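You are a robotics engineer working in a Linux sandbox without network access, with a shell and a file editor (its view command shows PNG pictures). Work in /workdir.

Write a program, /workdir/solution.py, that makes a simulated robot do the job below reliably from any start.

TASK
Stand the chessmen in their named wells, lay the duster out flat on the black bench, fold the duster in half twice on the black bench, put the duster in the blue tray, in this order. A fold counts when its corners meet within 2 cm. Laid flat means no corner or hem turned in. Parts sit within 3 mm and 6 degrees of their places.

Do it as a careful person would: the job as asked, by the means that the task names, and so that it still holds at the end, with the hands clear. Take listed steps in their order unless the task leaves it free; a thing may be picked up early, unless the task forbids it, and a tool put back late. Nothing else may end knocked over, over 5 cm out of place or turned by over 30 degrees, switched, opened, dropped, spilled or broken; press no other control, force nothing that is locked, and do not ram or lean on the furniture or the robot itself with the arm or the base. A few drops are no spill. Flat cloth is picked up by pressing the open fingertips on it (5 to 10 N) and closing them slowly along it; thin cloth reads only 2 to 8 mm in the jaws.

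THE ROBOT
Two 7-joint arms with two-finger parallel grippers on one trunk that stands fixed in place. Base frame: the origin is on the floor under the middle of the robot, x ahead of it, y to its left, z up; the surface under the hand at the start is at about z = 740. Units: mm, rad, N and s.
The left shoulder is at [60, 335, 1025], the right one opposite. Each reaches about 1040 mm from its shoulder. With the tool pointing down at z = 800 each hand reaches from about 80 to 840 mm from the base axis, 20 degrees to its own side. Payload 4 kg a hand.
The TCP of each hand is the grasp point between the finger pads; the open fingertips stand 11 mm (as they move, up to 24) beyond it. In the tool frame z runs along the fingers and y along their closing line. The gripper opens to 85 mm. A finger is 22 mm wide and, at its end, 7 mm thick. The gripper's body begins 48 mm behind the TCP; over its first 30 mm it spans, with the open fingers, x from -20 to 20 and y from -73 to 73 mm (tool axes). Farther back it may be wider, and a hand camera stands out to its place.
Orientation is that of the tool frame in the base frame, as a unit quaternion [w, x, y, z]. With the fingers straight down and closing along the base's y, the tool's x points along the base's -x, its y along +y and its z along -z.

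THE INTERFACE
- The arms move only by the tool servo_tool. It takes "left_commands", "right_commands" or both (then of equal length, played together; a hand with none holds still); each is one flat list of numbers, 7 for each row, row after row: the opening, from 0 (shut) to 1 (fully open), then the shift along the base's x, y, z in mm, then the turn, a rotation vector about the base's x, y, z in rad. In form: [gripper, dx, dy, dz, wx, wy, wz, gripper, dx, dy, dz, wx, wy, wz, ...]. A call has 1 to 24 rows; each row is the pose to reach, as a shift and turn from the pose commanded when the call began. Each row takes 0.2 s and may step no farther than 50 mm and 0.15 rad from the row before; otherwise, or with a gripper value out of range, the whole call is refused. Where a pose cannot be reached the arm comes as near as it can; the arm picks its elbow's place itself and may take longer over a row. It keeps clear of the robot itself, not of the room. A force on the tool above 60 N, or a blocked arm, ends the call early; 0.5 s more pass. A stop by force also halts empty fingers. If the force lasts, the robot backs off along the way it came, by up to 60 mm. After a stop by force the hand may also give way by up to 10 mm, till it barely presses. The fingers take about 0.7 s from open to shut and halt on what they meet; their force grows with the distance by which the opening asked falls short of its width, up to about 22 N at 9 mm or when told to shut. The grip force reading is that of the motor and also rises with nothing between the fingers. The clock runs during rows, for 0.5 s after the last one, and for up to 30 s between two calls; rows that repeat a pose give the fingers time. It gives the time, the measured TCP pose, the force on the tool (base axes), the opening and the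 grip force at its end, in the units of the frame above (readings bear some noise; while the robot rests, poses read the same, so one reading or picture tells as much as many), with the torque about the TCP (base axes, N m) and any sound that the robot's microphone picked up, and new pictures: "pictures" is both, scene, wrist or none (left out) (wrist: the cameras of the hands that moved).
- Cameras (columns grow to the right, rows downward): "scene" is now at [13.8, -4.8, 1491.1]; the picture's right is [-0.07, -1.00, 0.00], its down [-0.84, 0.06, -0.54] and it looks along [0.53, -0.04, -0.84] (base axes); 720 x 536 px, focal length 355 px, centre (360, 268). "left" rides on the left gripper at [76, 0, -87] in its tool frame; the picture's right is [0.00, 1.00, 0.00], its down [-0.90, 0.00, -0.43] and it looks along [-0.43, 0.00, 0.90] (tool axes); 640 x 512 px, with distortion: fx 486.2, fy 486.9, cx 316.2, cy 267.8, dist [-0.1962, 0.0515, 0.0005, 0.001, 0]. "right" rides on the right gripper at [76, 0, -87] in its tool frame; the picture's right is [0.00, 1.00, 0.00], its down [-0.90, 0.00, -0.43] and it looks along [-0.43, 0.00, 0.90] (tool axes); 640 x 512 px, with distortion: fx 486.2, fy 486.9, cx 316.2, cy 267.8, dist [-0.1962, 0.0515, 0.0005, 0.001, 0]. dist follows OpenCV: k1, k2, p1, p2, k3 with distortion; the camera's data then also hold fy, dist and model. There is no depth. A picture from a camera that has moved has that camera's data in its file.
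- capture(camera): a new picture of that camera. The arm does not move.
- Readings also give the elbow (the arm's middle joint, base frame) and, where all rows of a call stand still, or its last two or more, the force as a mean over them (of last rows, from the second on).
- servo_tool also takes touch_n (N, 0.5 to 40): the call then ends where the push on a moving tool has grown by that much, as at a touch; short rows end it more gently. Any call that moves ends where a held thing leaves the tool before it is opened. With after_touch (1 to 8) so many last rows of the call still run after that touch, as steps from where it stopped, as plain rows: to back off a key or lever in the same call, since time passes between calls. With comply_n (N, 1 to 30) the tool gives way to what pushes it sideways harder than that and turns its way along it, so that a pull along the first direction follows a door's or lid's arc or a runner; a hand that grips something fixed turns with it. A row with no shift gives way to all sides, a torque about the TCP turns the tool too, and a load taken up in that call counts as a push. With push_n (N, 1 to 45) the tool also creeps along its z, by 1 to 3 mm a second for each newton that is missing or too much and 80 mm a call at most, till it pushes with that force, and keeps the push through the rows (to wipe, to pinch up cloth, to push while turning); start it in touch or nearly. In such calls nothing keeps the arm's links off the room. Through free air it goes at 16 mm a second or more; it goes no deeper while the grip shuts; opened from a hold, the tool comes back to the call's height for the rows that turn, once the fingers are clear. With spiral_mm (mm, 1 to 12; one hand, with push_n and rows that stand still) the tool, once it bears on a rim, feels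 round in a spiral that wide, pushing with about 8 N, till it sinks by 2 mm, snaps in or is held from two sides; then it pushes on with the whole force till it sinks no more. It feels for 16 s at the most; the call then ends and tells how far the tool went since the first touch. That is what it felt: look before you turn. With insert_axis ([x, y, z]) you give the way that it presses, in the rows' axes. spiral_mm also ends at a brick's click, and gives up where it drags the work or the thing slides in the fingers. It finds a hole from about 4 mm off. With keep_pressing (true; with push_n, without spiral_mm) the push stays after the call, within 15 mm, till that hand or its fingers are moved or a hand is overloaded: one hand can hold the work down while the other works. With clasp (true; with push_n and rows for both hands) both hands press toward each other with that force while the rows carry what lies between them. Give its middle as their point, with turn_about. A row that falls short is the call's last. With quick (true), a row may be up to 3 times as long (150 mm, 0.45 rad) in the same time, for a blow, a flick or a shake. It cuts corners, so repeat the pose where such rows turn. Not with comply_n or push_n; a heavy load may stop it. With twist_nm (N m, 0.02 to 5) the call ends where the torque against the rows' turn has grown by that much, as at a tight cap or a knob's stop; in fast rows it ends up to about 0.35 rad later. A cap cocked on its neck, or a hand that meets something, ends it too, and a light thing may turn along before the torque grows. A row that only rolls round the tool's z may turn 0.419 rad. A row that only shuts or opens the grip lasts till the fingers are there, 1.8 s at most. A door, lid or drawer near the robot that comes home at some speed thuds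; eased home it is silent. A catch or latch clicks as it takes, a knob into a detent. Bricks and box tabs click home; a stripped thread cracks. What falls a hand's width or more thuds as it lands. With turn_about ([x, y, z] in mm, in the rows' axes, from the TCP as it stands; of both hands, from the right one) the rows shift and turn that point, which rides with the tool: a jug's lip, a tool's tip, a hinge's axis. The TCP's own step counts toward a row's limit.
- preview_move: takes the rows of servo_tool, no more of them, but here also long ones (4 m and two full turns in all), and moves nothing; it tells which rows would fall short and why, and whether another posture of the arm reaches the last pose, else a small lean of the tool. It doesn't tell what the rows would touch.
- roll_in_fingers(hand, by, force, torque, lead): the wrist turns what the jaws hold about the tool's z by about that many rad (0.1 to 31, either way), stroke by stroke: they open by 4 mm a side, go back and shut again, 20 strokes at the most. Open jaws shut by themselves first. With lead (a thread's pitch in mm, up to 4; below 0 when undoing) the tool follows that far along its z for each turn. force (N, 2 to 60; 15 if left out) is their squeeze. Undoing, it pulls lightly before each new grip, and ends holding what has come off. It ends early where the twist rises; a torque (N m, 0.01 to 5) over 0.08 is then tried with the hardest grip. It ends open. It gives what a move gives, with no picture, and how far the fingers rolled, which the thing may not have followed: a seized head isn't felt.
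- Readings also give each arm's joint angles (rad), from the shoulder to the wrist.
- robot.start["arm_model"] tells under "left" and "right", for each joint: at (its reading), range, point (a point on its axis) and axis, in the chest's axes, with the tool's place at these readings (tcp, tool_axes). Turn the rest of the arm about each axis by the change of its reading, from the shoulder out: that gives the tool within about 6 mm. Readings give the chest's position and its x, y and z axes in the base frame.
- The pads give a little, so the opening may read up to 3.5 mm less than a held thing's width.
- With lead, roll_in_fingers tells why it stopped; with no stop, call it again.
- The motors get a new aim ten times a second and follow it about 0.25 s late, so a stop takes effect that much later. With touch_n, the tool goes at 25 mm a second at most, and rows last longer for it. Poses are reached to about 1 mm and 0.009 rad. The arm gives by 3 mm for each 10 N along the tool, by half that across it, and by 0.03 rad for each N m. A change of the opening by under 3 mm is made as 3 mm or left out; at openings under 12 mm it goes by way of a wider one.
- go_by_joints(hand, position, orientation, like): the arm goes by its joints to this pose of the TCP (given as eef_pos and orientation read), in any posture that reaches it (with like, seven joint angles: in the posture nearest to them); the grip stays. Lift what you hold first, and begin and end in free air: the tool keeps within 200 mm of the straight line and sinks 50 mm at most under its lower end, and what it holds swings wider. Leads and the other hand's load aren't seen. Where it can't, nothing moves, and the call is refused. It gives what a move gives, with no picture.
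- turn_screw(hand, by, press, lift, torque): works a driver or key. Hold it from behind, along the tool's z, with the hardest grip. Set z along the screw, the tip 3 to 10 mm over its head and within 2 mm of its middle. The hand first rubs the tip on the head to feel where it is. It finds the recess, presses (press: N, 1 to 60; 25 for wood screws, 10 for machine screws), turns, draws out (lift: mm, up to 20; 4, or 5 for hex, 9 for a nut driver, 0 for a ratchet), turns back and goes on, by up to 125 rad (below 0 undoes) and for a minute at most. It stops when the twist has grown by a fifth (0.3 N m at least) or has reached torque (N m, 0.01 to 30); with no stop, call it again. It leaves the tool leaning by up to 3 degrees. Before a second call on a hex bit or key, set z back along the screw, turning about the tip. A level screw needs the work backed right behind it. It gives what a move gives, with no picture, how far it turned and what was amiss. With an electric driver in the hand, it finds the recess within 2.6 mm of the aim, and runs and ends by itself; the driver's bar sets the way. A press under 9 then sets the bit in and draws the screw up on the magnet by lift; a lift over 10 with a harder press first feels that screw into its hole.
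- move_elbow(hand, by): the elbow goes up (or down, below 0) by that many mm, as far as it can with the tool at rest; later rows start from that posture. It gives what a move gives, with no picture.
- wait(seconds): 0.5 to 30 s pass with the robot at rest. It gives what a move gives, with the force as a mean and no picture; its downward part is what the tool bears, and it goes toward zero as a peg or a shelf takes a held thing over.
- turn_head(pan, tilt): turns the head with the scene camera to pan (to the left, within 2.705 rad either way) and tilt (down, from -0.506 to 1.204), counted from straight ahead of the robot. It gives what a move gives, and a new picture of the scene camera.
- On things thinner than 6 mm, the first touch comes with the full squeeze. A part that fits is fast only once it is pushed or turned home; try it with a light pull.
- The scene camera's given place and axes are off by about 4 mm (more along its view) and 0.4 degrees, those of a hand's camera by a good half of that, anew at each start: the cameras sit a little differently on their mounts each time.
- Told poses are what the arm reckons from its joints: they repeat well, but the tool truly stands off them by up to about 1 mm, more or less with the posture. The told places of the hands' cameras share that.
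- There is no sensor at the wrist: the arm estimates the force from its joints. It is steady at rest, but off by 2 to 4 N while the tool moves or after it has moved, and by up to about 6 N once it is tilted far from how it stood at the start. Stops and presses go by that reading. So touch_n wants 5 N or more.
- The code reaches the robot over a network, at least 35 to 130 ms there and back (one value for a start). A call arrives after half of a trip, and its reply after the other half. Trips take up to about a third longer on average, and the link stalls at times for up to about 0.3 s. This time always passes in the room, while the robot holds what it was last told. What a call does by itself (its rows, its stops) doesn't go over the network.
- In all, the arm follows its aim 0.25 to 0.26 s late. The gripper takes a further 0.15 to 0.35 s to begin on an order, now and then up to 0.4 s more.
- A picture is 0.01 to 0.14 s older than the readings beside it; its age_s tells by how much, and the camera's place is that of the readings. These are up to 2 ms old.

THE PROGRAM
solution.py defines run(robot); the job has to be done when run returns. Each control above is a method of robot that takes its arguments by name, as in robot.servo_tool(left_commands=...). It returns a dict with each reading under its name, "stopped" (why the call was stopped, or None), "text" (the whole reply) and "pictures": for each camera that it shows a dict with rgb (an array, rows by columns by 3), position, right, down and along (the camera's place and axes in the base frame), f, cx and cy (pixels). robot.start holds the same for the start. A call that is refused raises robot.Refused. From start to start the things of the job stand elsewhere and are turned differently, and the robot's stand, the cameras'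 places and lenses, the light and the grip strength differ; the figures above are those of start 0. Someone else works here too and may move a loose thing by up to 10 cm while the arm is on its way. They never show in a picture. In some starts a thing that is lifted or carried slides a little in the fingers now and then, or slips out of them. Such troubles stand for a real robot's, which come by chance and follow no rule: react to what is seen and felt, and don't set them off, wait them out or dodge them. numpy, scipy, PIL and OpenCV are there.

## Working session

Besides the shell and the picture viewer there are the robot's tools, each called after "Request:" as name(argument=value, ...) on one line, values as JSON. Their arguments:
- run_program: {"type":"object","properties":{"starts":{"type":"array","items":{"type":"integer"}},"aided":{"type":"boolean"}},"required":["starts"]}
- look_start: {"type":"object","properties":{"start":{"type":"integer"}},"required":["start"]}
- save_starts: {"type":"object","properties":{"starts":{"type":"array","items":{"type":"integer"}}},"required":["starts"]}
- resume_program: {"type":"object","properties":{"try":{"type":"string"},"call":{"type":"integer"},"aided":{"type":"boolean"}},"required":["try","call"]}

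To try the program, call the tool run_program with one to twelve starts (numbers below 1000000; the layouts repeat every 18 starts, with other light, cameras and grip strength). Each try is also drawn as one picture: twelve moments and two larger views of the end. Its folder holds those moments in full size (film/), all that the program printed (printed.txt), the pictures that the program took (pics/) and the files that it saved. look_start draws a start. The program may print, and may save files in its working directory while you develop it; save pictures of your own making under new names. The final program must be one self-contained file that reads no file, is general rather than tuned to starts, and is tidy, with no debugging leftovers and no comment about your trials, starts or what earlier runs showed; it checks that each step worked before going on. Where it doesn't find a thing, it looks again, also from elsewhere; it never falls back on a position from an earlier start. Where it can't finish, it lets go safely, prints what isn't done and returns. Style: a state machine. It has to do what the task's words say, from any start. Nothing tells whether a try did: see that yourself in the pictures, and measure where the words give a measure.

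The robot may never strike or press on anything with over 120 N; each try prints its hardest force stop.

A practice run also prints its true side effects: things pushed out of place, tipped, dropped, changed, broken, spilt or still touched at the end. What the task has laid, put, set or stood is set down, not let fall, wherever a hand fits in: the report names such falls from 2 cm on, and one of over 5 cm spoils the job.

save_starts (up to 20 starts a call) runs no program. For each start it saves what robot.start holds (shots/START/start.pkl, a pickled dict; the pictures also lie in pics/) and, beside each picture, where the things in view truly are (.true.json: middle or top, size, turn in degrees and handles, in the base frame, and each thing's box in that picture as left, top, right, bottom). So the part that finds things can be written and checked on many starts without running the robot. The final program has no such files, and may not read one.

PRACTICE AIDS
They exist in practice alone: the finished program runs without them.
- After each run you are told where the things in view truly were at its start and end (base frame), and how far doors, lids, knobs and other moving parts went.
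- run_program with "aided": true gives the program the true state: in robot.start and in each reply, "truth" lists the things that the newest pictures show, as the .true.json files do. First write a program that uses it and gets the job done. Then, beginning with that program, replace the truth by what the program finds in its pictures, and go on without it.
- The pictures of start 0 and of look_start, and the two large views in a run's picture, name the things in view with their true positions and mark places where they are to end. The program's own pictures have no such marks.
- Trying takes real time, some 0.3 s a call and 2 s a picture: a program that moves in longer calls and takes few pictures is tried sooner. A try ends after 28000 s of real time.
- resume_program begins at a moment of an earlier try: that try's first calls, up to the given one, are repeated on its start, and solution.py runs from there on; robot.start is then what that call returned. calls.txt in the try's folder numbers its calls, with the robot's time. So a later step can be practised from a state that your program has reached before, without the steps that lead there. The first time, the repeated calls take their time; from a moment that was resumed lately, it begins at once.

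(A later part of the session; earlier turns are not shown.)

View /workdir/pics/m.png

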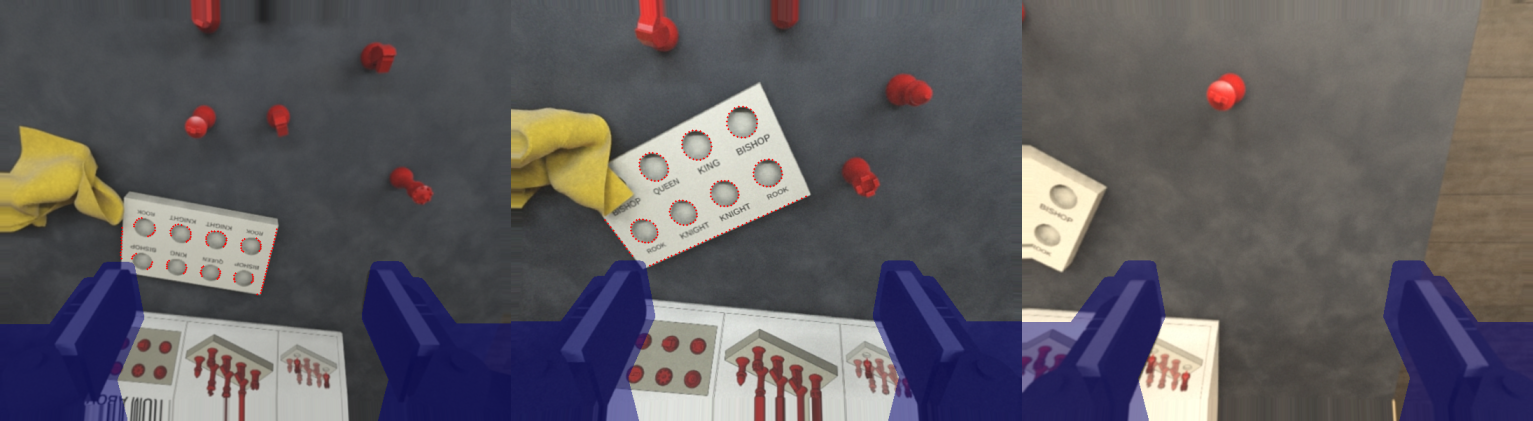

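```bash
cd /workdir && wc -l src/*.py dev/*.py && cat src/a_head.py src/b_arm.py
```

```text
    76 src/a_head.py
   160 src/b_arm.py
    63 src/c_view.py
    91 src/d_colour.py
   171 src/e_chess.py
   167 src/f_stand.py
   115 src/g_hand.py
   379 src/k_chessjob.py
    18 dev/dbg.py
     4 dev/e.py
  1240 dev/lib.py
    14 dev/mont.py
    23 dev/t_pieces.py
    19 dev/t_stand.py
    68 dev/xlib.py
  2608 total
"""Stand the chessmen in their wells, then lay out, fold and put away the duster.

Units are mm, rad and N, in the robot's base frame. The job is a state machine (class Job);
every state looks before it acts and checks its own result.
"""
import itertools

import cv2
import numpy as np
from scipy import ndimage
from scipy.optimize import least_squares, linear_sum_assignment
from scipy.spatial.transform import Rotation

UP = np.array([0.0, 0.0, 1.0])
BENCH_Z = 740.0


class Setback(Exception):
    """A step did not work; the state machine looks again and retries."""


# ---------------------------------------------------------------- geometry

def unit(v):
    v = np.asarray(v, float)
    return v / max(np.linalg.norm(v), 1e-9)


def wrap(angle, period=2 * np.pi):
    return (angle + period / 2) % period - period / 2


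def heading(angle):
    return np.array([np.cos(angle), np.sin(angle)])


def bearing(v):
    return float(np.arctan2(v[1], v[0]))


def left_of(v):
    return np.array([-v[1], v[0]])


def at_height(xy, z):
    """Points in the plane, lifted to height z."""
    xy = np.asarray(xy, float)[..., :2]
    return np.concatenate([xy, np.broadcast_to(z, xy.shape[:-1])[..., None]], -1)


def turn(rotvec):
    return Rotation.from_rotvec(rotvec).as_matrix()


def turn_z(angle):
    return turn([0.0, 0.0, angle])


def rotvec_of(matrix):
    return Rotation.from_matrix(matrix).as_rotvec()


TOOL_DOWN = np.diag([-1.0, 1.0, -1.0])


def tool_frame(yaw, lean=0.0):
    """Fingers down, the camera looking toward `yaw`; `lean` swings the fingers that way too."""
    return turn_z(yaw) @ TOOL_DOWN @ turn([0.0, -lean, 0.0])


def swing_and_yaw(frame):
    """Splits a tool frame into a swing away from straight down and a yaw."""
    axis = np.cross(-UP, frame[:, 2])
    swing = unit(axis) * np.arctan2(np.linalg.norm(axis), -frame[2, 2])
    return swing, bearing(-(turn(-swing) @ frame)[:, 0])


# ---------------------------------------------------------------- arms

FULL_OPENING = 85.0
UPPER_ARM, FOREARM, WRIST_TO_TCP = 421.0, 314.4, 309.5
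ROWS_PER_CALL = 20


def fingertip_reach(opening):
    """How far the fingertips stand beyond the TCP at this opening."""
    return np.interp(opening, [0, 20, 43, 65, 85], [24.0, 23.6, 21.6, 17.5, 11.0])


class Arm:
    """One arm: its readings, what it can reach, and straight paths for it."""

    def __init__(self, body, name):
        self.body, self.name = body, name
        self.side = 1 if name == 'left' else -1
        self.shoulder = np.array([60.0, 335.0 * self.side, 1025.0])
        self.grip = min(self.opening, FULL_OPENING)

    def reading(self, key):
        return np.array(self.body.readings[f'{self.name}_{key}'], float)

    @property
    def position(self):
        return self.reading('eef_pos')

    @property
    def frame(self):
        return Rotation.from_quat(np.roll(self.reading('orientation'), -1)).as_matrix()

    @property
    def opening(self):
        return float(self.reading('opening'))

    @property
    def roll(self):
        return np.pi - self.side * self.reading('joint angles')[6]

    def posture(self, position, frame):
        """With the elbow up: shoulder-to-wrist span, wrist bend, wrist roll (0..2 pi), bearing."""
        reach = np.asarray(position, float) - WRIST_TO_TCP * frame[:, 2] - self.shoulder
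        span = np.linalg.norm(reach)
        cos_rise = (UPPER_ARM ** 2 + span ** 2 - FOREARM ** 2) / (2 * UPPER_ARM * span)
        rise = np.arccos(np.clip(cos_rise, -1, 1)) + np.arcsin(reach[2] / span)
        elbow = UPPER_ARM * np.append(np.cos(rise) * unit(reach[:2]), np.sin(rise))
        forearm = unit(reach - elbow)
        hinge = unit(np.cross(forearm, frame[:, 2]))
        bend = np.arccos(np.clip(forearm @ frame[:, 2], -1, 1))
        roll = np.arctan2(-hinge @ frame[:, 0], hinge @ frame[:, 1]) % (2 * np.pi)
        return span, bend, roll, bearing(reach)

    def can_reach(self, position, frame):
        span, bend, roll, _ = self.posture(position, frame)
        return 256 < span < 718 and 0.25 < bend < 1.95 and abs(roll - np.pi) < 2.85

    def path(self, waypoints, step=45.0, start=None):
        """Rows (grip, position, frame) through waypoints (position, frame), either may be None.

        The wrist turns the way round that keeps its last joint in range.
        """
        position, frame, roll = self.position if start is None else start, self.frame, self.roll
        swing, yaw = swing_and_yaw(frame)
        toward = bearing(position - WRIST_TO_TCP * frame[:, 2] - self.reading('elbow'))
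        rows = []
        for goal, goal_frame in waypoints:
            goal = position if goal is None else np.asarray(goal, float)
            keep_frame = goal_frame is None
            goal_frame = frame if keep_frame else goal_frame
            goal_swing, goal_yaw = swing_and_yaw(goal_frame)
            _, _, goal_roll, goal_toward = self.posture(goal, goal_frame)
            expected = 0.0 if keep_frame else goal_roll - roll + wrap(goal_toward - toward)
            yaw_change = expected + wrap(goal_yaw - yaw - expected)
            swing_change = np.linalg.norm(goal_swing - swing)
            count = int(np.ceil(max(np.linalg.norm(goal - position) / step,
                                    (abs(yaw_change) + swing_change) / 0.14, 1)))
            for t in np.arange(1, count + 1) / count:
                between = turn(swing + t * (goal_swing - swing)) @ tool_frame(yaw + t * yaw_change)
                rows.append((self.grip, position + t * (goal - position), between))
            roll += yaw_change - wrap(goal_toward - toward)
            position, frame, swing, yaw, toward = goal, goal_frame, goal_swing, goal_yaw, goal_toward
        return rows

    def move(self, *waypoints, step=45.0, grip=None):
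        if grip is not None:
            self.grip = grip
        self.body.play({self: self.path(waypoints, step)})

    def shift(self, by, step=45.0, **options):
        """A straight move relative to the commanded pose. Tells whether it was stopped."""
        count = int(np.clip(np.ceil(np.linalg.norm(by) / step), 1, 24))
        rows = [[self.grip / FULL_OPENING, *np.multiply(by, (k + 1) / count), 0, 0, 0]
                for k in range(count)]
        return self.body.servo({self: rows}, **options)

    def set_grip(self, opening, rows=1, **options):
        steps = np.linspace(self.grip, opening, rows + 1)[1:]
        self.grip = opening
        self.body.servo({self: [[g / FULL_OPENING, 0, 0, 0, 0, 0, 0] for g in steps]}, **options)


class Body:
    """The robot: both arms, the head and the cameras."""

    def __init__(self, robot):
        self.robot = robot
        self.readings = dict(robot.start)
        self.left, self.right = Arm(self, 'left'), Arm(self, 'right')
        self.arms = (self.left, self.right)
        self.mount_errors = {}

    def call(self, control, **arguments):
        try:
            reply = getattr(self.robot, control)(**arguments)
        except self.robot.Refused as refusal:
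            raise Setback(f'{control} was refused: {refusal}') from refusal
        self.readings.update(reply)
        return reply

    def servo(self, rows_by_arm, **options):
        commands = {f'{arm.name}_commands': [float(v) for row in rows for v in row]
                    for arm, rows in rows_by_arm.items()}
        return bool(self.call('servo_tool', **commands, **options)['stopped'])

    def play(self, paths, tolerance=8.0):
        """Plays the arms' paths together, and raises a Setback if one does not get there."""
        count = max(len(path) for path in paths.values())
        bases = {arm: (arm.position, arm.frame) for arm in paths}
        for first in range(0, count, ROWS_PER_CALL):
            rows = {arm: [] for arm in paths}
            for arm, path in paths.items():
                origin, origin_frame = bases[arm]
                for k in range(first, min(first + ROWS_PER_CALL, count)):
                    grip, position, frame = path[min(k, len(path) - 1)]
                    rows[arm].append([grip / FULL_OPENING, *(position - origin),
                                      *rotvec_of(frame @ origin_frame.T)])
                arm.grip, bases[arm] = grip, (position, frame)
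            stopped = self.servo(rows)
            for arm, (position, frame) in bases.items():
                if (np.linalg.norm(arm.position - position) > tolerance
                        or np.linalg.norm(rotvec_of(frame @ arm.frame.T)) > 0.08):
                    why = self.readings['stopped'] if stopped else 'out of reach'
                    raise Setback(f'the {arm.name} hand did not arrive: {why}')

    def move_both(self, left_waypoints, right_waypoints, step=45.0):
        self.play({self.left: self.left.path(left_waypoints, step),
                   self.right: self.right.path(right_waypoints, step)})

    def look(self, camera):
        picture = self.call('capture', camera=camera)['pictures'][camera]
        return View(picture, self.mount_errors.get(camera))

    def aim_head(self, point):
        """Turns the head toward a point and returns its view."""
        pan = bearing(point)
        tilt = min(np.arctan2(1490.0 - point[2], np.hypot(point[0], point[1])), 1.2)
        return View(self.call('turn_head', pan=pan, tilt=float(tilt))['pictures']['scene'])
```

```bash
cd /workdir && cat src/c_view.py src/d_colour.py src/e_chess.py
```

```text
# ---------------------------------------------------------------- pictures

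class View:
    """A picture without lens distortion, and its pinhole camera."""

    def __init__(self, picture, mount_error=None):
        self.rgb = np.ascontiguousarray(picture['rgb'])
        self.valid = np.ones(self.rgb.shape[:2], bool)
        self.f = float(picture['f'])
        self.centre = np.array([picture['cx'], picture['cy']], float)
        if 'dist' in picture:
            self._undistort(picture)
        axes = np.array([picture[k] for k in ('right', 'down', 'along')], float).T
        self.told = np.array(picture['position'], float), Rotation.from_matrix(axes).as_matrix()
        self.correct(np.zeros(6) if mount_error is None else mount_error)

    def _undistort(self, picture, border=45):
        height, width = self.valid.shape
        lens = np.array([[self.f, 0, self.centre[0]],
                         [0, picture.get('fy', self.f), self.centre[1]], [0, 0, 1]])
        self.centre = self.centre + border
        pinhole = np.array([[self.f, 0, self.centre[0]], [0, self.f, self.centre[1]], [0, 0, 1]])
        u, v = cv2.initUndistortRectifyMap(lens, np.array(picture['dist'], float), None, pinhole,
                                           (width + 2 * border, height + 2 * border), cv2.CV_32FC1)
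        self.rgb = cv2.remap(self.rgb, u, v, cv2.INTER_LINEAR, borderMode=cv2.BORDER_REPLICATE)
        self.valid = (u > 1) & (u < width - 2) & (v > 1) & (v < height - 2)

    def correct(self, mount_error):
        """Applies the camera's mounting error: a shift and a turn in its own axes."""
        position, axes = self.told
        self.position = position + axes @ mount_error[:3]
        self.axes = axes @ turn(mount_error[3:])

    def project(self, points):
        local = (np.asarray(points, float) - self.position) @ self.axes
        return self.centre + self.f * local[..., :2] / np.maximum(local[..., 2:], 1.0)

    def rays(self, pixels):
        return at_height((np.asarray(pixels, float) - self.centre) / self.f, 1.0) @ self.axes.T

    def on_plane(self, pixels, z):
        rays = self.rays(pixels)
        return self.position + rays * (z - self.position[2]) / np.minimum(rays[..., 2:], -1e-3)

    def sample(self, image, points):
        """The image's values where these points appear; zero outside the picture."""
        pixels = self.project(points).astype(np.float32)
        return pick(image, pixels)

    def sees(self, points):
        return self.sample(self.valid, points) > 0.99


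def pick(image, pixels):
    """Bilinear samples of an image at an array of pixel positions."""
    image = np.asarray(image, np.float32)
    flat = np.asarray(pixels, np.float32).reshape(-1, 2)
    width = 1024
    padded = np.resize(flat, (-(-max(len(flat), 1) // width), width, 2))
    values = cv2.remap(image, padded, None, cv2.INTER_LINEAR).reshape(-1, *image.shape[2:])
    return values[:len(flat)].reshape(np.shape(pixels)[:-1] + image.shape[2:])


def channels(view):
    return cv2.GaussianBlur(view.rgb.astype(np.float32), (0, 0), 0.6).transpose(2, 0, 1)


def cleaned(mask, smallest):
    """The mask without specks and pinholes of fewer pixels than `smallest`."""
    for _ in range(2):
        _, labels, stats, _ = cv2.connectedComponentsWithStats(mask.astype(np.uint8))
        mask = ~(mask & (stats[:, cv2.CC_STAT_AREA] >= smallest)[labels])
    return mask


def red_mask(view):
    r, g, b = channels(view)
    excess = r - np.maximum(g, b)
    core = cleaned((excess > 0.42 * r) & (excess > 20) & (g - b < 0.2 * excess), 6)
    plateau = cv2.dilate(np.where(core, excess, 0), np.ones((5, 5)))
    glint = (np.minimum(g, b) > 75) & (excess > 0.12 * r + 8) & (g - b < 0.45 * excess)
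    grown = core | glint | ((plateau > 0) & (excess > 0.5 * plateau))
    mask = ndimage.binary_propagation(core, mask=grown & (ndimage.distance_transform_edt(~core) < 9))
    return cleaned(mask & (glint | (excess > 0.45 * plateau)), 25) & view.valid


def yellow_mask(view):
    r, g, b = channels(view)
    return cleaned((g - b > 0.42 * g) & (g - b > 18) & (g > 0.68 * r), 25) & view.valid


def blue_mask(view):
    r, g, b = channels(view)
    return cleaned((b - r > 0.35 * b) & (b - r > 25), 25) & view.valid


def paleness(view):
    """Log brightness of the weakest colour: high on the stand and the leaflet."""
    return np.log(channels(view).min(0) + 10)


def signed_distance(mask):
    """Pixels to the mask's outline, negative inside."""
    def distance(m):
        return cv2.distanceTransform(m.astype(np.uint8), cv2.DIST_L2, cv2.DIST_MASK_PRECISE)
    field = np.where(mask, 0.5 - distance(mask), distance(~mask) - 0.5)
    return cv2.GaussianBlur(field.astype(np.float32), (0, 0), 1.0)


def grow(mask, radius):
    size = 2 * int(radius) + 1
    disc = cv2.getStructuringElement(cv2.MORPH_ELLIPSE, (size, size))
    return cv2.dilate(mask.astype(np.uint8), disc) > 0


def blobs(mask, smallest=1):
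    """The mask's connected parts as arrays of pixels, the largest first."""
    count, labels, stats, _ = cv2.connectedComponentsWithStats(mask.astype(np.uint8))
    order = sorted(range(1, count), key=lambda k: -stats[k, cv2.CC_STAT_AREA])
    return [np.argwhere(labels == k)[:, ::-1] for k in order
            if stats[k, cv2.CC_STAT_AREA] >= smallest]


def silhouette(view, parts):
    """The pixels covered by convex parts, each given by its vertices."""
    mask = np.zeros(view.valid.shape, np.uint8)
    for part in parts:
        pixels = np.clip(view.project(part), -4000, 4000)
        cv2.fillConvexPoly(mask, cv2.convexHull(np.round(pixels * 8).astype(np.int32)), 1, shift=3)
    return mask > 0


class Plan:
    """A square grid over part of the bench; rows run along x, columns along y."""

    def __init__(self, low, high, cell):
        self.low, self.cell = np.array(low, float), cell
        axes = [np.arange(a, b, cell) for a, b in zip(low, high)]
        self.points = np.stack(np.meshgrid(*axes, indexing='ij'), -1)
        self.shape = self.points.shape[:2]

    def of(self, view, image, z=BENCH_Z):
        return view.sample(image, at_height(self.points, z))

    def pixels(self, xy):
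        return ((np.asarray(xy, float)[..., :2] - self.low) / self.cell)[..., ::-1]

    def places(self, pixels):
        return self.low + self.cell * np.asarray(pixels, float)[..., ::-1]

    def value(self, image, xy):
        return pick(image, self.pixels(xy))


# ---------------------------------------------------------------- chessmen

def turned(*profile):
    """A convex turned part from (radius, height) pairs."""
    ring = heading(np.arange(28) * np.pi / 14).T
    return np.concatenate([at_height(radius * ring, z) for radius, z in profile])


def block(xs, ys, zs):
    return np.array(list(itertools.product(xs, ys, zs)), float)


def slab(half_thickness, *outline):
    return np.array([(x, y, z) for x, z in outline for y in (-half_thickness, half_thickness)])


def ball(radius, centre):
    angles = np.linspace(0.3, np.pi - 0.3, 5)
    return turned(*zip(radius * np.sin(angles), radius * np.cos(angles))) + centre


def around(part, count):
    return [part @ turn_z(2 * np.pi * k / count).T for k in range(count)]


def shaft(collar):
    return [turned((12.6, 0), (14, 1.5), (14, 9), (9.3, 16)), turned((9.3, 16), (7.1, 22)),
            turned((7.1, 22), (6.7, collar)), turned((10.3, collar), (10.3, collar + 3))]


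class Kind:
    """A kind of chessman: its shape, and where the fingertips go to hold it."""

    def __init__(self, name, count, parts, tip_height, width, facets):
        self.name, self.count, self.parts = name, count, parts
        self.tip_height, self.width = tip_height, width
        self.facets = facets  # how many equivalent ways it can face; 0 for any
        self.points = np.concatenate(parts)
        self.height = self.points[:, 2].max()


KINDS = {kind.name: kind for kind in (
    Kind('KING', 1, [*shaft(54), turned((7.3, 57), (11.1, 72), (6, 75)),
                     block((-2.2, 2.2), (-2.2, 2.2), (75, 92)),
                     block((-6.5, 6.5), (-2.2, 2.2), (82.5, 87))], 48, 22, 0),
    Kind('QUEEN', 1, [*shaft(50), turned((7.3, 53), (11.1, 68), (4, 71.5)), ball(3.3, (0, 0, 74.5)),
                      turned((11, 69), (10.3, 71))], 44, 22, 0),
    Kind('BISHOP', 2, [*shaft(39), turned((5.2, 42), (8.2, 49), (7.2, 55), (2, 63))], 31, 20.6, 0),
    Kind('KNIGHT', 2, [turned((12.6, 0), (14, 1.5), (14, 9), (10, 15)),
                       slab(7, (8, 15), (-8.5, 15), (-10.3, 36), (-6, 52), (0, 58)),
                       slab(6, (0, 53), (4, 53.5), (16.2, 42), (15, 36.5), (11.5, 34), (0, 39))],
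         32, 14, 1),
    Kind('ROOK', 2, [turned((12.6, 0), (14, 1.5), (14, 9), (9.7, 15)), turned((9.7, 15), (8.5, 36)),
                     turned((8.5, 36), (11.2, 40), (11.2, 47)),
                     *around(block((7, 11), (-3.2, 3.2), (47, 52)), 4)], 33, 22.4, 0))}


class Man:
    """A chessman; `position` is the middle of its foot, and it faces along its frame's x."""

    def __init__(self, kind, position, frame):
        self.kind, self.position, self.frame = kind, np.array(position, float), frame
        self.misfit = np.inf

    @property
    def upright(self):
        return self.frame[2, 2] > 0.95

    @property
    def facing(self):
        return bearing(self.frame[:, 0])

    def place(self, points):
        return self.position + np.asarray(points, float) @ self.frame.T

    @property
    def parts(self):
        return [self.place(part) for part in self.kind.parts]

    @property
    def middle(self):
        return self.place([0, 0, self.kind.height / 2])

    def moved(self, shift, rotvec):
        return Man(self.kind, self.position + shift, turn(rotvec) @ self.frame)

    def rim(self, view):
        """Points of its own frame that make up its outline in this view."""
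        hulls, points = [], []
        for part in self.kind.parts:
            pixels = view.project(self.place(part))
            order = cv2.convexHull(pixels.astype(np.float32), returnPoints=False)[:, 0]
            corners, following = pixels[order], np.roll(pixels[order], -1, 0)
            lengths = np.linalg.norm(following - corners, axis=1) + 1e-9
            normals = (following - corners)[:, ::-1] * [1, -1] / lengths[:, None]
            normals *= np.sign(np.sum(normals * (corners - corners.mean(0))))
            hulls.append((normals, np.sum(normals * corners, 1)))
            marks = np.append(0, np.cumsum(lengths))
            spots = np.linspace(0, marks[-1], int(np.clip(marks[-1] / 2.5, 8, 120)), endpoint=False)
            loop = part[np.append(order, order[0])]
            points.append(np.stack([np.interp(spots, marks, c) for c in loop.T], 1))
        points = np.concatenate(points)
        pixels = view.project(self.place(points))
        depth = np.min([(pixels @ normals.T - offsets).max(1) for normals, offsets in hulls], 0)
        return points[depth > -0.25]


class RedView:
    """A view with the outline of everything red in it; `hidden` marks what covers the scene."""

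    def __init__(self, view, hidden=None):
        self.view, self.mask = view, red_mask(view)
        self.distance = signed_distance(self.mask)
        self.clear = ~grow(~view.valid if hidden is None else hidden | ~view.valid, 3)

    def gaps(self, points):
        """How far points stand outside the red outline, in mm."""
        scale = np.linalg.norm(points - self.view.position, axis=1) / self.view.f
        return self.view.sample(self.distance, points) * scale


def fit_man(man, red_views, freedom, rounds=3, stiffness=0.0):
    """Fits a chessman to red outlines. `freedom` has a row (shift, turn) for each way it may move."""
    freedom = np.asarray(freedom, float)
    total = np.zeros(len(freedom))
    for softness in np.geomspace(2.5, 0.5, rounds):
        rims = [man.rim(red.view) for red in red_views]
        whole = sum(map(len, rims))
        rims = [rim[red.view.sample(red.clear, man.place(rim)) > 0.99]
                for red, rim in zip(red_views, rims)]
        if sum(map(len, rims)) < max(0.3 * whole, 20):
            man.misfit = np.inf
            return man

        def gaps(amounts):
            trial = man.moved(*np.split(amounts @ freedom, 2))
            return np.concatenate([red.gaps(trial.place(rim)) for red, rim in zip(red_views, rims)])

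        amounts = np.zeros(len(freedom))
        for _ in range(6):
            now = gaps(amounts)
            slopes = np.stack([gaps(amounts + e) - gaps(amounts - e)
                               for e in 0.25 * np.eye(len(freedom))], 1) / 0.5
            weighted = slopes.T / (1 + (now / softness) ** 2)
            hold = np.diag(np.broadcast_to(stiffness, len(freedom)))
            amounts -= np.linalg.solve(weighted @ slopes + hold + 0.3 * np.eye(len(freedom)),
                                       weighted @ now + hold @ (total + amounts))
        misfit = np.minimum(np.abs(gaps(amounts)), 3.0).mean()
        total += amounts
        man = man.moved(*np.split(amounts @ freedom, 2))
        man.misfit = misfit
    return man


SLIDING = [[1, 0, 0, 0, 0, 0], [0, 1, 0, 0, 0, 0], [0, 0, 0, 0, 0, 0.07]]


def standing_men(red, pixels, kinds, floor=BENCH_Z):
    """Fits of each kind, standing, to a red blob; the best first."""
    spots = red.view.on_plane(pixels, floor + 4)[:, :2]
    nadir = red.view.position[:2]
    ranges = np.linalg.norm(spots - nadir, axis=1)
    near_end = spots[ranges < ranges.min() + 26].mean(0)
    fits = []
    for kind in kinds:
        for facing in np.arange(0, 2 * np.pi, np.pi / 4) if kind.name == 'KNIGHT' else [0.0]:
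            man = Man(kind, at_height(near_end, floor), turn_z(facing))
            fits.append(fit_man(man, [red], SLIDING))
    return sorted(fits, key=lambda man: man.misfit)
```

```bash
cd /workdir && cat src/f_stand.py src/g_hand.py
```

```text
# ---------------------------------------------------------------- the stand

STAND_HALF = np.array([105.0, 60.0])
STAND_TOP = BENCH_Z + 24.0
WELLS = np.array([(x, y) for y in (36.0, -20.0) for x in (-75.0, -25.0, 25.0, 75.0)])
WELL_RADIUS = 14.5
WELL_FLOOR = STAND_TOP - 12.0
LABEL_BELOW_WELL = 22.7


class Stand:
    def __init__(self, x, y, yaw):
        self.pose = np.array([x, y, yaw], float)
        self.centre, self.yaw = self.pose[:2], yaw
        self.axes = turn_z(yaw)[:2, :2]
        self.support = 0.0

    def place(self, points, z=STAND_TOP):
        return at_height(self.centre + np.asarray(points, float) @ self.axes.T, z)

    def local(self, points):
        return (np.asarray(points, float)[..., :2] - self.centre) @ self.axes

    def distance(self, points):
        return np.linalg.norm(np.maximum(np.abs(self.local(points)) - STAND_HALF, 0), axis=-1)

    @property
    def solid(self):
        corners = STAND_HALF * [(1, 1), (1, -1), (-1, -1), (-1, 1)]
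        return np.concatenate([self.place(corners), self.place(corners, BENCH_Z)])


def search_stand(view, hidden, low, high):
    """The best match of a pale plate with wells on the dark bench, and its strength."""
    plan = Plan(np.subtract(low, 130), np.add(high, 130), 3.0)
    pale = paleness(view)
    known = view.valid & ~hidden & ~grow(yellow_mask(view) | red_mask(view), 1)
    dark = np.percentile(pale[known], 35)
    picture = plan.of(view, np.where(known, np.clip(pale - dark - 0.35, -0.35, 0.6), 0), STAND_TOP)
    grid = Plan((-129, -129), (130, 130), 3.0).points
    best = (-np.inf, None)
    for yaw in np.radians(np.arange(0, 180, 4)):
        gap = Stand(0, 0, yaw).distance(grid)
        inside, ring = gap == 0, (gap > 3) & (gap < 24)
        template = (inside / inside.sum() - ring / ring.sum()).astype(np.float32)
        _, score, _, corner = cv2.minMaxLoc(cv2.matchTemplate(picture, template, cv2.TM_CCORR))
        if score > best[0]:
            best = (score, Stand(*(plan.places(corner) + 129), yaw))
    return best[1], best[0]


def stand_edge_model():
    """Points on the rims and the outline of the stand's top, with normals toward the dark side."""
    ring = heading(np.arange(24) * np.pi / 12).T
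    points = [well + WELL_RADIUS * ring for well in WELLS]
    normals = [-ring] * len(WELLS)
    for normal in heading(np.arange(4) * np.pi / 2).T.round():
        half = abs(STAND_HALF @ left_of(normal)) - 5
        along = np.arange(-half, half + 1, 5.0)[:, None] * left_of(normal)
        points.append(normal * STAND_HALF + along)
        normals.append(np.tile(normal, (len(along), 1)))
    return np.concatenate(points), np.concatenate(normals)


EDGE_POINTS, EDGE_NORMALS = stand_edge_model()
IS_RIM = np.arange(len(EDGE_POINTS)) < 24 * len(WELLS)


class StandView:
    """Finds the edges of the stand's top in one view."""

    def __init__(self, view, hidden):
        self.view, self.grey = view, channels(view).mean(0)
        self.clear = ~grow(~view.valid | hidden | red_mask(view) | yellow_mask(view), 3)
        self.pixels, self.which = np.zeros((0, 2)), np.zeros(0, int)

    def find_edges(self, stand, reach):
        offsets = np.arange(-reach - 1.5, reach + 1.51, 0.25)
        lines = stand.place(EDGE_POINTS[:, None] + offsets[:, None] * EDGE_NORMALS[:, None])
        profiles = self.view.sample(self.grey, lines)
        fall = -ndimage.gaussian_filter1d(profiles, 1.6, axis=1, order=1)[:, 5:-5] * 4
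        rows, peak = np.arange(len(fall)), np.clip(fall.argmax(1), 1, fall.shape[1] - 2)
        before, top, after = (fall[rows, peak + k] for k in (-1, 0, 1))
        offset = offsets[5 + peak] + 0.125 * (before - after) / np.minimum(before + after - 2 * top, -1e-6)
        eye = np.sum((stand.local(self.view.position) - EDGE_POINTS) * EDGE_NORMALS, 1)
        side_shows = ~IS_RIM & (eye > 0)
        usable = ~side_shows & (self.view.sample(self.clear, lines).min(1) > 0.99)
        good = usable & (top > 0.012 * profiles[:, :4].mean(1) + 1) & (top >= np.maximum(before, after))
        self.which = np.flatnonzero(good)
        found = EDGE_POINTS[good] + offset[good, None] * EDGE_NORMALS[good]
        self.pixels = self.view.project(stand.place(found))
        return usable.sum()

    def gaps(self, stand, height=STAND_TOP):
        found = stand.local(self.view.on_plane(self.pixels, height))
        return np.sum((found - EDGE_POINTS[self.which]) * EDGE_NORMALS[self.which], 1)

    def fit(self, stand, reaches=(7, 4, 2, 1.5), free_height=0.01):
        """Refines a stand's pose; its `support` is the share of its visible edges that fit."""
        for reach in reaches:
            usable = self.find_edges(stand, reach)
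            if len(self.which) < 30:
                return Stand(*stand.pose)
            fit = least_squares(
                lambda p: np.append(self.gaps(Stand(*p[:3]), STAND_TOP + p[3]), 0.3 * p[3] / free_height),
                [*stand.pose, 0], loss='cauchy', f_scale=reach / 4, x_scale=[1, 1, 0.01, free_height])
            stand = Stand(*fit.x[:3])
        stand.support = np.sum(np.abs(fit.fun[:-1]) < 0.7) / max(usable, 70)
        return stand

    def locate(self, guess, free_height=0.01):
        """Tries the guess both ways round, since only the wells tell them apart."""
        fits = [self.fit(Stand(*guess.centre, guess.yaw + half), free_height=free_height)
                for half in (0, np.pi)]
        return self.fit(max(fits, key=lambda s: s.support), (3, 1.5), free_height)


def calibrate_on_stand(stand_views, stand):
    """The hand camera's mounting error and the stand's pose that agree with all the views."""
    spread = np.array([2.5] * 3 + [0.005] * 3)

    def gaps(p):
        for seen in stand_views:
            seen.view.correct(p[3:])
        return np.concatenate([seen.gaps(Stand(*p[:3])) for seen in stand_views] + [2 * p[3:] / spread])

    fit = least_squares(gaps, [*stand.pose, *np.zeros(6)], loss='soft_l1', f_scale=0.7,
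                        x_scale=[1, 1, 0.01, *spread])
    return fit.x[3:], Stand(*fit.x[:3]), np.median(np.abs(gaps(fit.x)))


def word_picture(ink):
    """The inked part of a picture, brought to a standard size and contrast."""
    solid = ink > 0.45 * ink.max()
    rows = np.flatnonzero(solid.sum(1) >= 0.25 * solid.sum(1).max())
    columns = np.flatnonzero(solid[rows].any(0))
    word = cv2.resize(ink[rows[0]:rows[-1] + 1, columns[0]:columns[-1] + 1], (72, 14),
                      interpolation=cv2.INTER_AREA)
    word = cv2.GaussianBlur(word, (0, 0), 1.3)
    return unit((word - word.mean()).ravel())


def printed_word(word):
    ink = np.zeros((80, 400), np.uint8)
    cv2.putText(ink, word, (10, 62), cv2.FONT_HERSHEY_SIMPLEX, 2, 255, 6)
    return word_picture(ink.astype(np.float32))


def read_labels(stand_views, stand):
    """The name under each well, and the weakest match among them."""
    names = [kind.name for kind in KINDS.values() for _ in range(kind.count)]
    words = np.array([printed_word(name) for name in names])
    strip = np.stack(np.meshgrid(np.arange(-22, 22, 0.25), np.arange(5.5, -5.5, -0.25)), -1)
    matches = np.zeros((len(WELLS), len(names)))
    for row, well in zip(matches, WELLS):
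        points = stand.place(strip + well - [0, LABEL_BELOW_WELL])
        readings = []
        for seen in stand_views:
            if seen.view.sample(seen.clear, points).min() > 0.99:
                grey = seen.view.sample(seen.grey, points)
                readings.append(words @ word_picture(np.maximum(np.percentile(grey, 75) - grey, 1e-3)))
        if readings:
            row[:] = np.mean(readings, 0)
    wells, chosen = linear_sum_assignment(-matches)
    return [names[k] for k in chosen], matches[wells, chosen].min()


# ---------------------------------------------------------------- the hand's shape

def finger_boxes(opening):
    """Boxes (low and high corner, tool frame) around the pads, fingers and their links."""
    tip, pad = fingertip_reach(opening), opening / 2
    one_side = [((-11, pad, tip - 38), (11, pad + 7.5, tip)),
                ((-8, pad, tip - 38), (8, pad + 13, tip - 5)),
                ((-18, max(pad - 6, 0), tip - 52), (18, pad + 30, tip - 37)),
                ((-20, max(pad - 20, 0), tip - 68), (20, min(pad + 42, 73), tip - 52)),
                ((-20, 0, -100), (20, 63 + 0.12 * opening, tip - 68))]
    other_side = [((a[0], -b[1], a[2]), (b[0], -a[1], b[2])) for a, b in one_side]
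    return np.array(one_side + other_side, float)


WRIST_BOXES = np.array([((-38, -38, -150), (38, 38, -85)), ((-52, -20, -128), (0, 20, -80)),
                        ((30, -24, -128), (100, 24, -76)), ((0, -48, -195), (90, 48, -125)),
                        ((-48, -48, -360), (48, 48, -150))], float)


def hand_boxes(opening):
    return np.concatenate([finger_boxes(opening), WRIST_BOXES])


def hand_clearance(position, frame, opening, points):
    """The least distance from the hand to any of the points."""
    local = (points - position) @ frame
    local = local[(np.abs(local[:, :2]).max(1) < 140) & (local[:, 2] < 65)]
    if len(local) == 0:
        return 40.0
    boxes = hand_boxes(opening)
    outside = np.maximum(np.maximum(boxes[:, 0] - local[:, None], local[:, None] - boxes[:, 1]), 0)
    return min(float(np.sqrt((outside ** 2).sum(2).min())), 40.0)


def hand_corners(position, frame, boxes):
    return [position + block(*box.T) @ frame.T for box in boxes]


def fingers_in(view, arm):
    """The pixels of a hand's own camera that its fingers cover."""
    parts = hand_corners(arm.position, arm.frame, finger_boxes(max(arm.opening, 0))[[0, 1, 2, 5, 6, 7]])
    return grow(silhouette(view, parts), 8)


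def robot_in(view, body):
    """The pixels of the head camera that the arms cover."""
    parts = []
    for arm in body.arms:
        joints = [arm.shoulder - 170 * UP, arm.shoulder, arm.reading('elbow'),
                  arm.position - WRIST_TO_TCP * arm.frame[:, 2]]
        for a, b in zip(joints, joints[1:]):
            parts += [ball(62, a + t * (b - a)) for t in np.linspace(0, 1, 12)]
        parts += hand_corners(arm.position, arm.frame, hand_boxes(arm.opening))
    ahead = [part for part in parts if ((part - view.position) @ view.axes[:, 2]).min() > 10]
    return grow(silhouette(view, ahead), 3)


# ---------------------------------------------------------------- the other things on the bench

LEAFLET_WIDTH, LEAFLET_DEPTH, LEAFLET_HEIGHT = 420.0, 195.0, 265.0
BENCH_PLAN = Plan((150, -860), (1150, 860), 4.0)


def white_mask(view, hidden):
    """Bright, nearly colourless pixels."""
    colours, pale = channels(view), paleness(view)
    under = view.sample(pale, at_height(BENCH_PLAN.points[40:130, 110:320], BENCH_Z))
    return (pale > np.median(under) + 0.45) & (colours.min(0) > 0.68 * colours.max(0)) & ~hidden


class Leaflet:
    """The tent card at the back of the bench, given by the ends of its front foot."""

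    def __init__(self, right_end, left_end):
        along = unit(left_end - right_end)
        spare = max(LEAFLET_WIDTH - np.linalg.norm(left_end - right_end), 0) + 5
        start, back = right_end - spare * along, -left_of(along)
        length = np.linalg.norm(left_end - right_end) + 2 * spare
        u, v = np.meshgrid(np.linspace(0, length, 36), np.linspace(0, LEAFLET_DEPTH, 41))
        rise = LEAFLET_HEIGHT * (1 - np.abs(2 * v / LEAFLET_DEPTH - 1))
        sheet = at_height(start + u[..., None] * along + v[..., None] * back, BENCH_Z + rise)
        self.points = sheet.reshape(-1, 3)
        self.solid = sheet[::20, ::35].reshape(-1, 3)


def find_leaflet(view, hidden):
    """Finds the straight front foot of the largest white thing."""
    white = cleaned(white_mask(view, hidden), 40)
    face = BENCH_PLAN.of(view, white) > 0.5
    face = cv2.morphologyEx(face.astype(np.uint8), cv2.MORPH_CLOSE, np.ones((5, 5))) > 0
    face[:75] = False
    found = blobs(face, 1500)
    if not found:
        return None
    columns = np.unique(found[0][:, 0])
    foot = BENCH_PLAN.places([(c, found[0][found[0][:, 0] == c, 1].min()) for c in columns])
    lines = [np.abs((foot - a) @ left_of(unit(b - a))) < 5
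             for a, b in itertools.combinations(foot[::5], 2) if abs(bearing(b - a) - np.pi / 2) < 0.8]
    if not lines:
        return None
    on_line = foot[max(lines, key=np.sum)]
    return Leaflet(on_line[0], on_line[-1])


def red_spots(view, mask):
    """Rough places of the red things in a mask; a long blob gives one for each end."""
    spots = []
    for pixels in blobs(mask, 12):
        places = view.on_plane(pixels, BENCH_Z + 25)[:, :2]
        area = len(pixels) * (np.linalg.norm(view.on_plane(pixels[0], BENCH_Z) - view.position) / view.f) ** 2
        if area > 250 and 150 < places[:, 0].mean() < 900 and abs(places[:, 1].mean()) < 800:
            spots.append(places.mean(0))
    return spots
```

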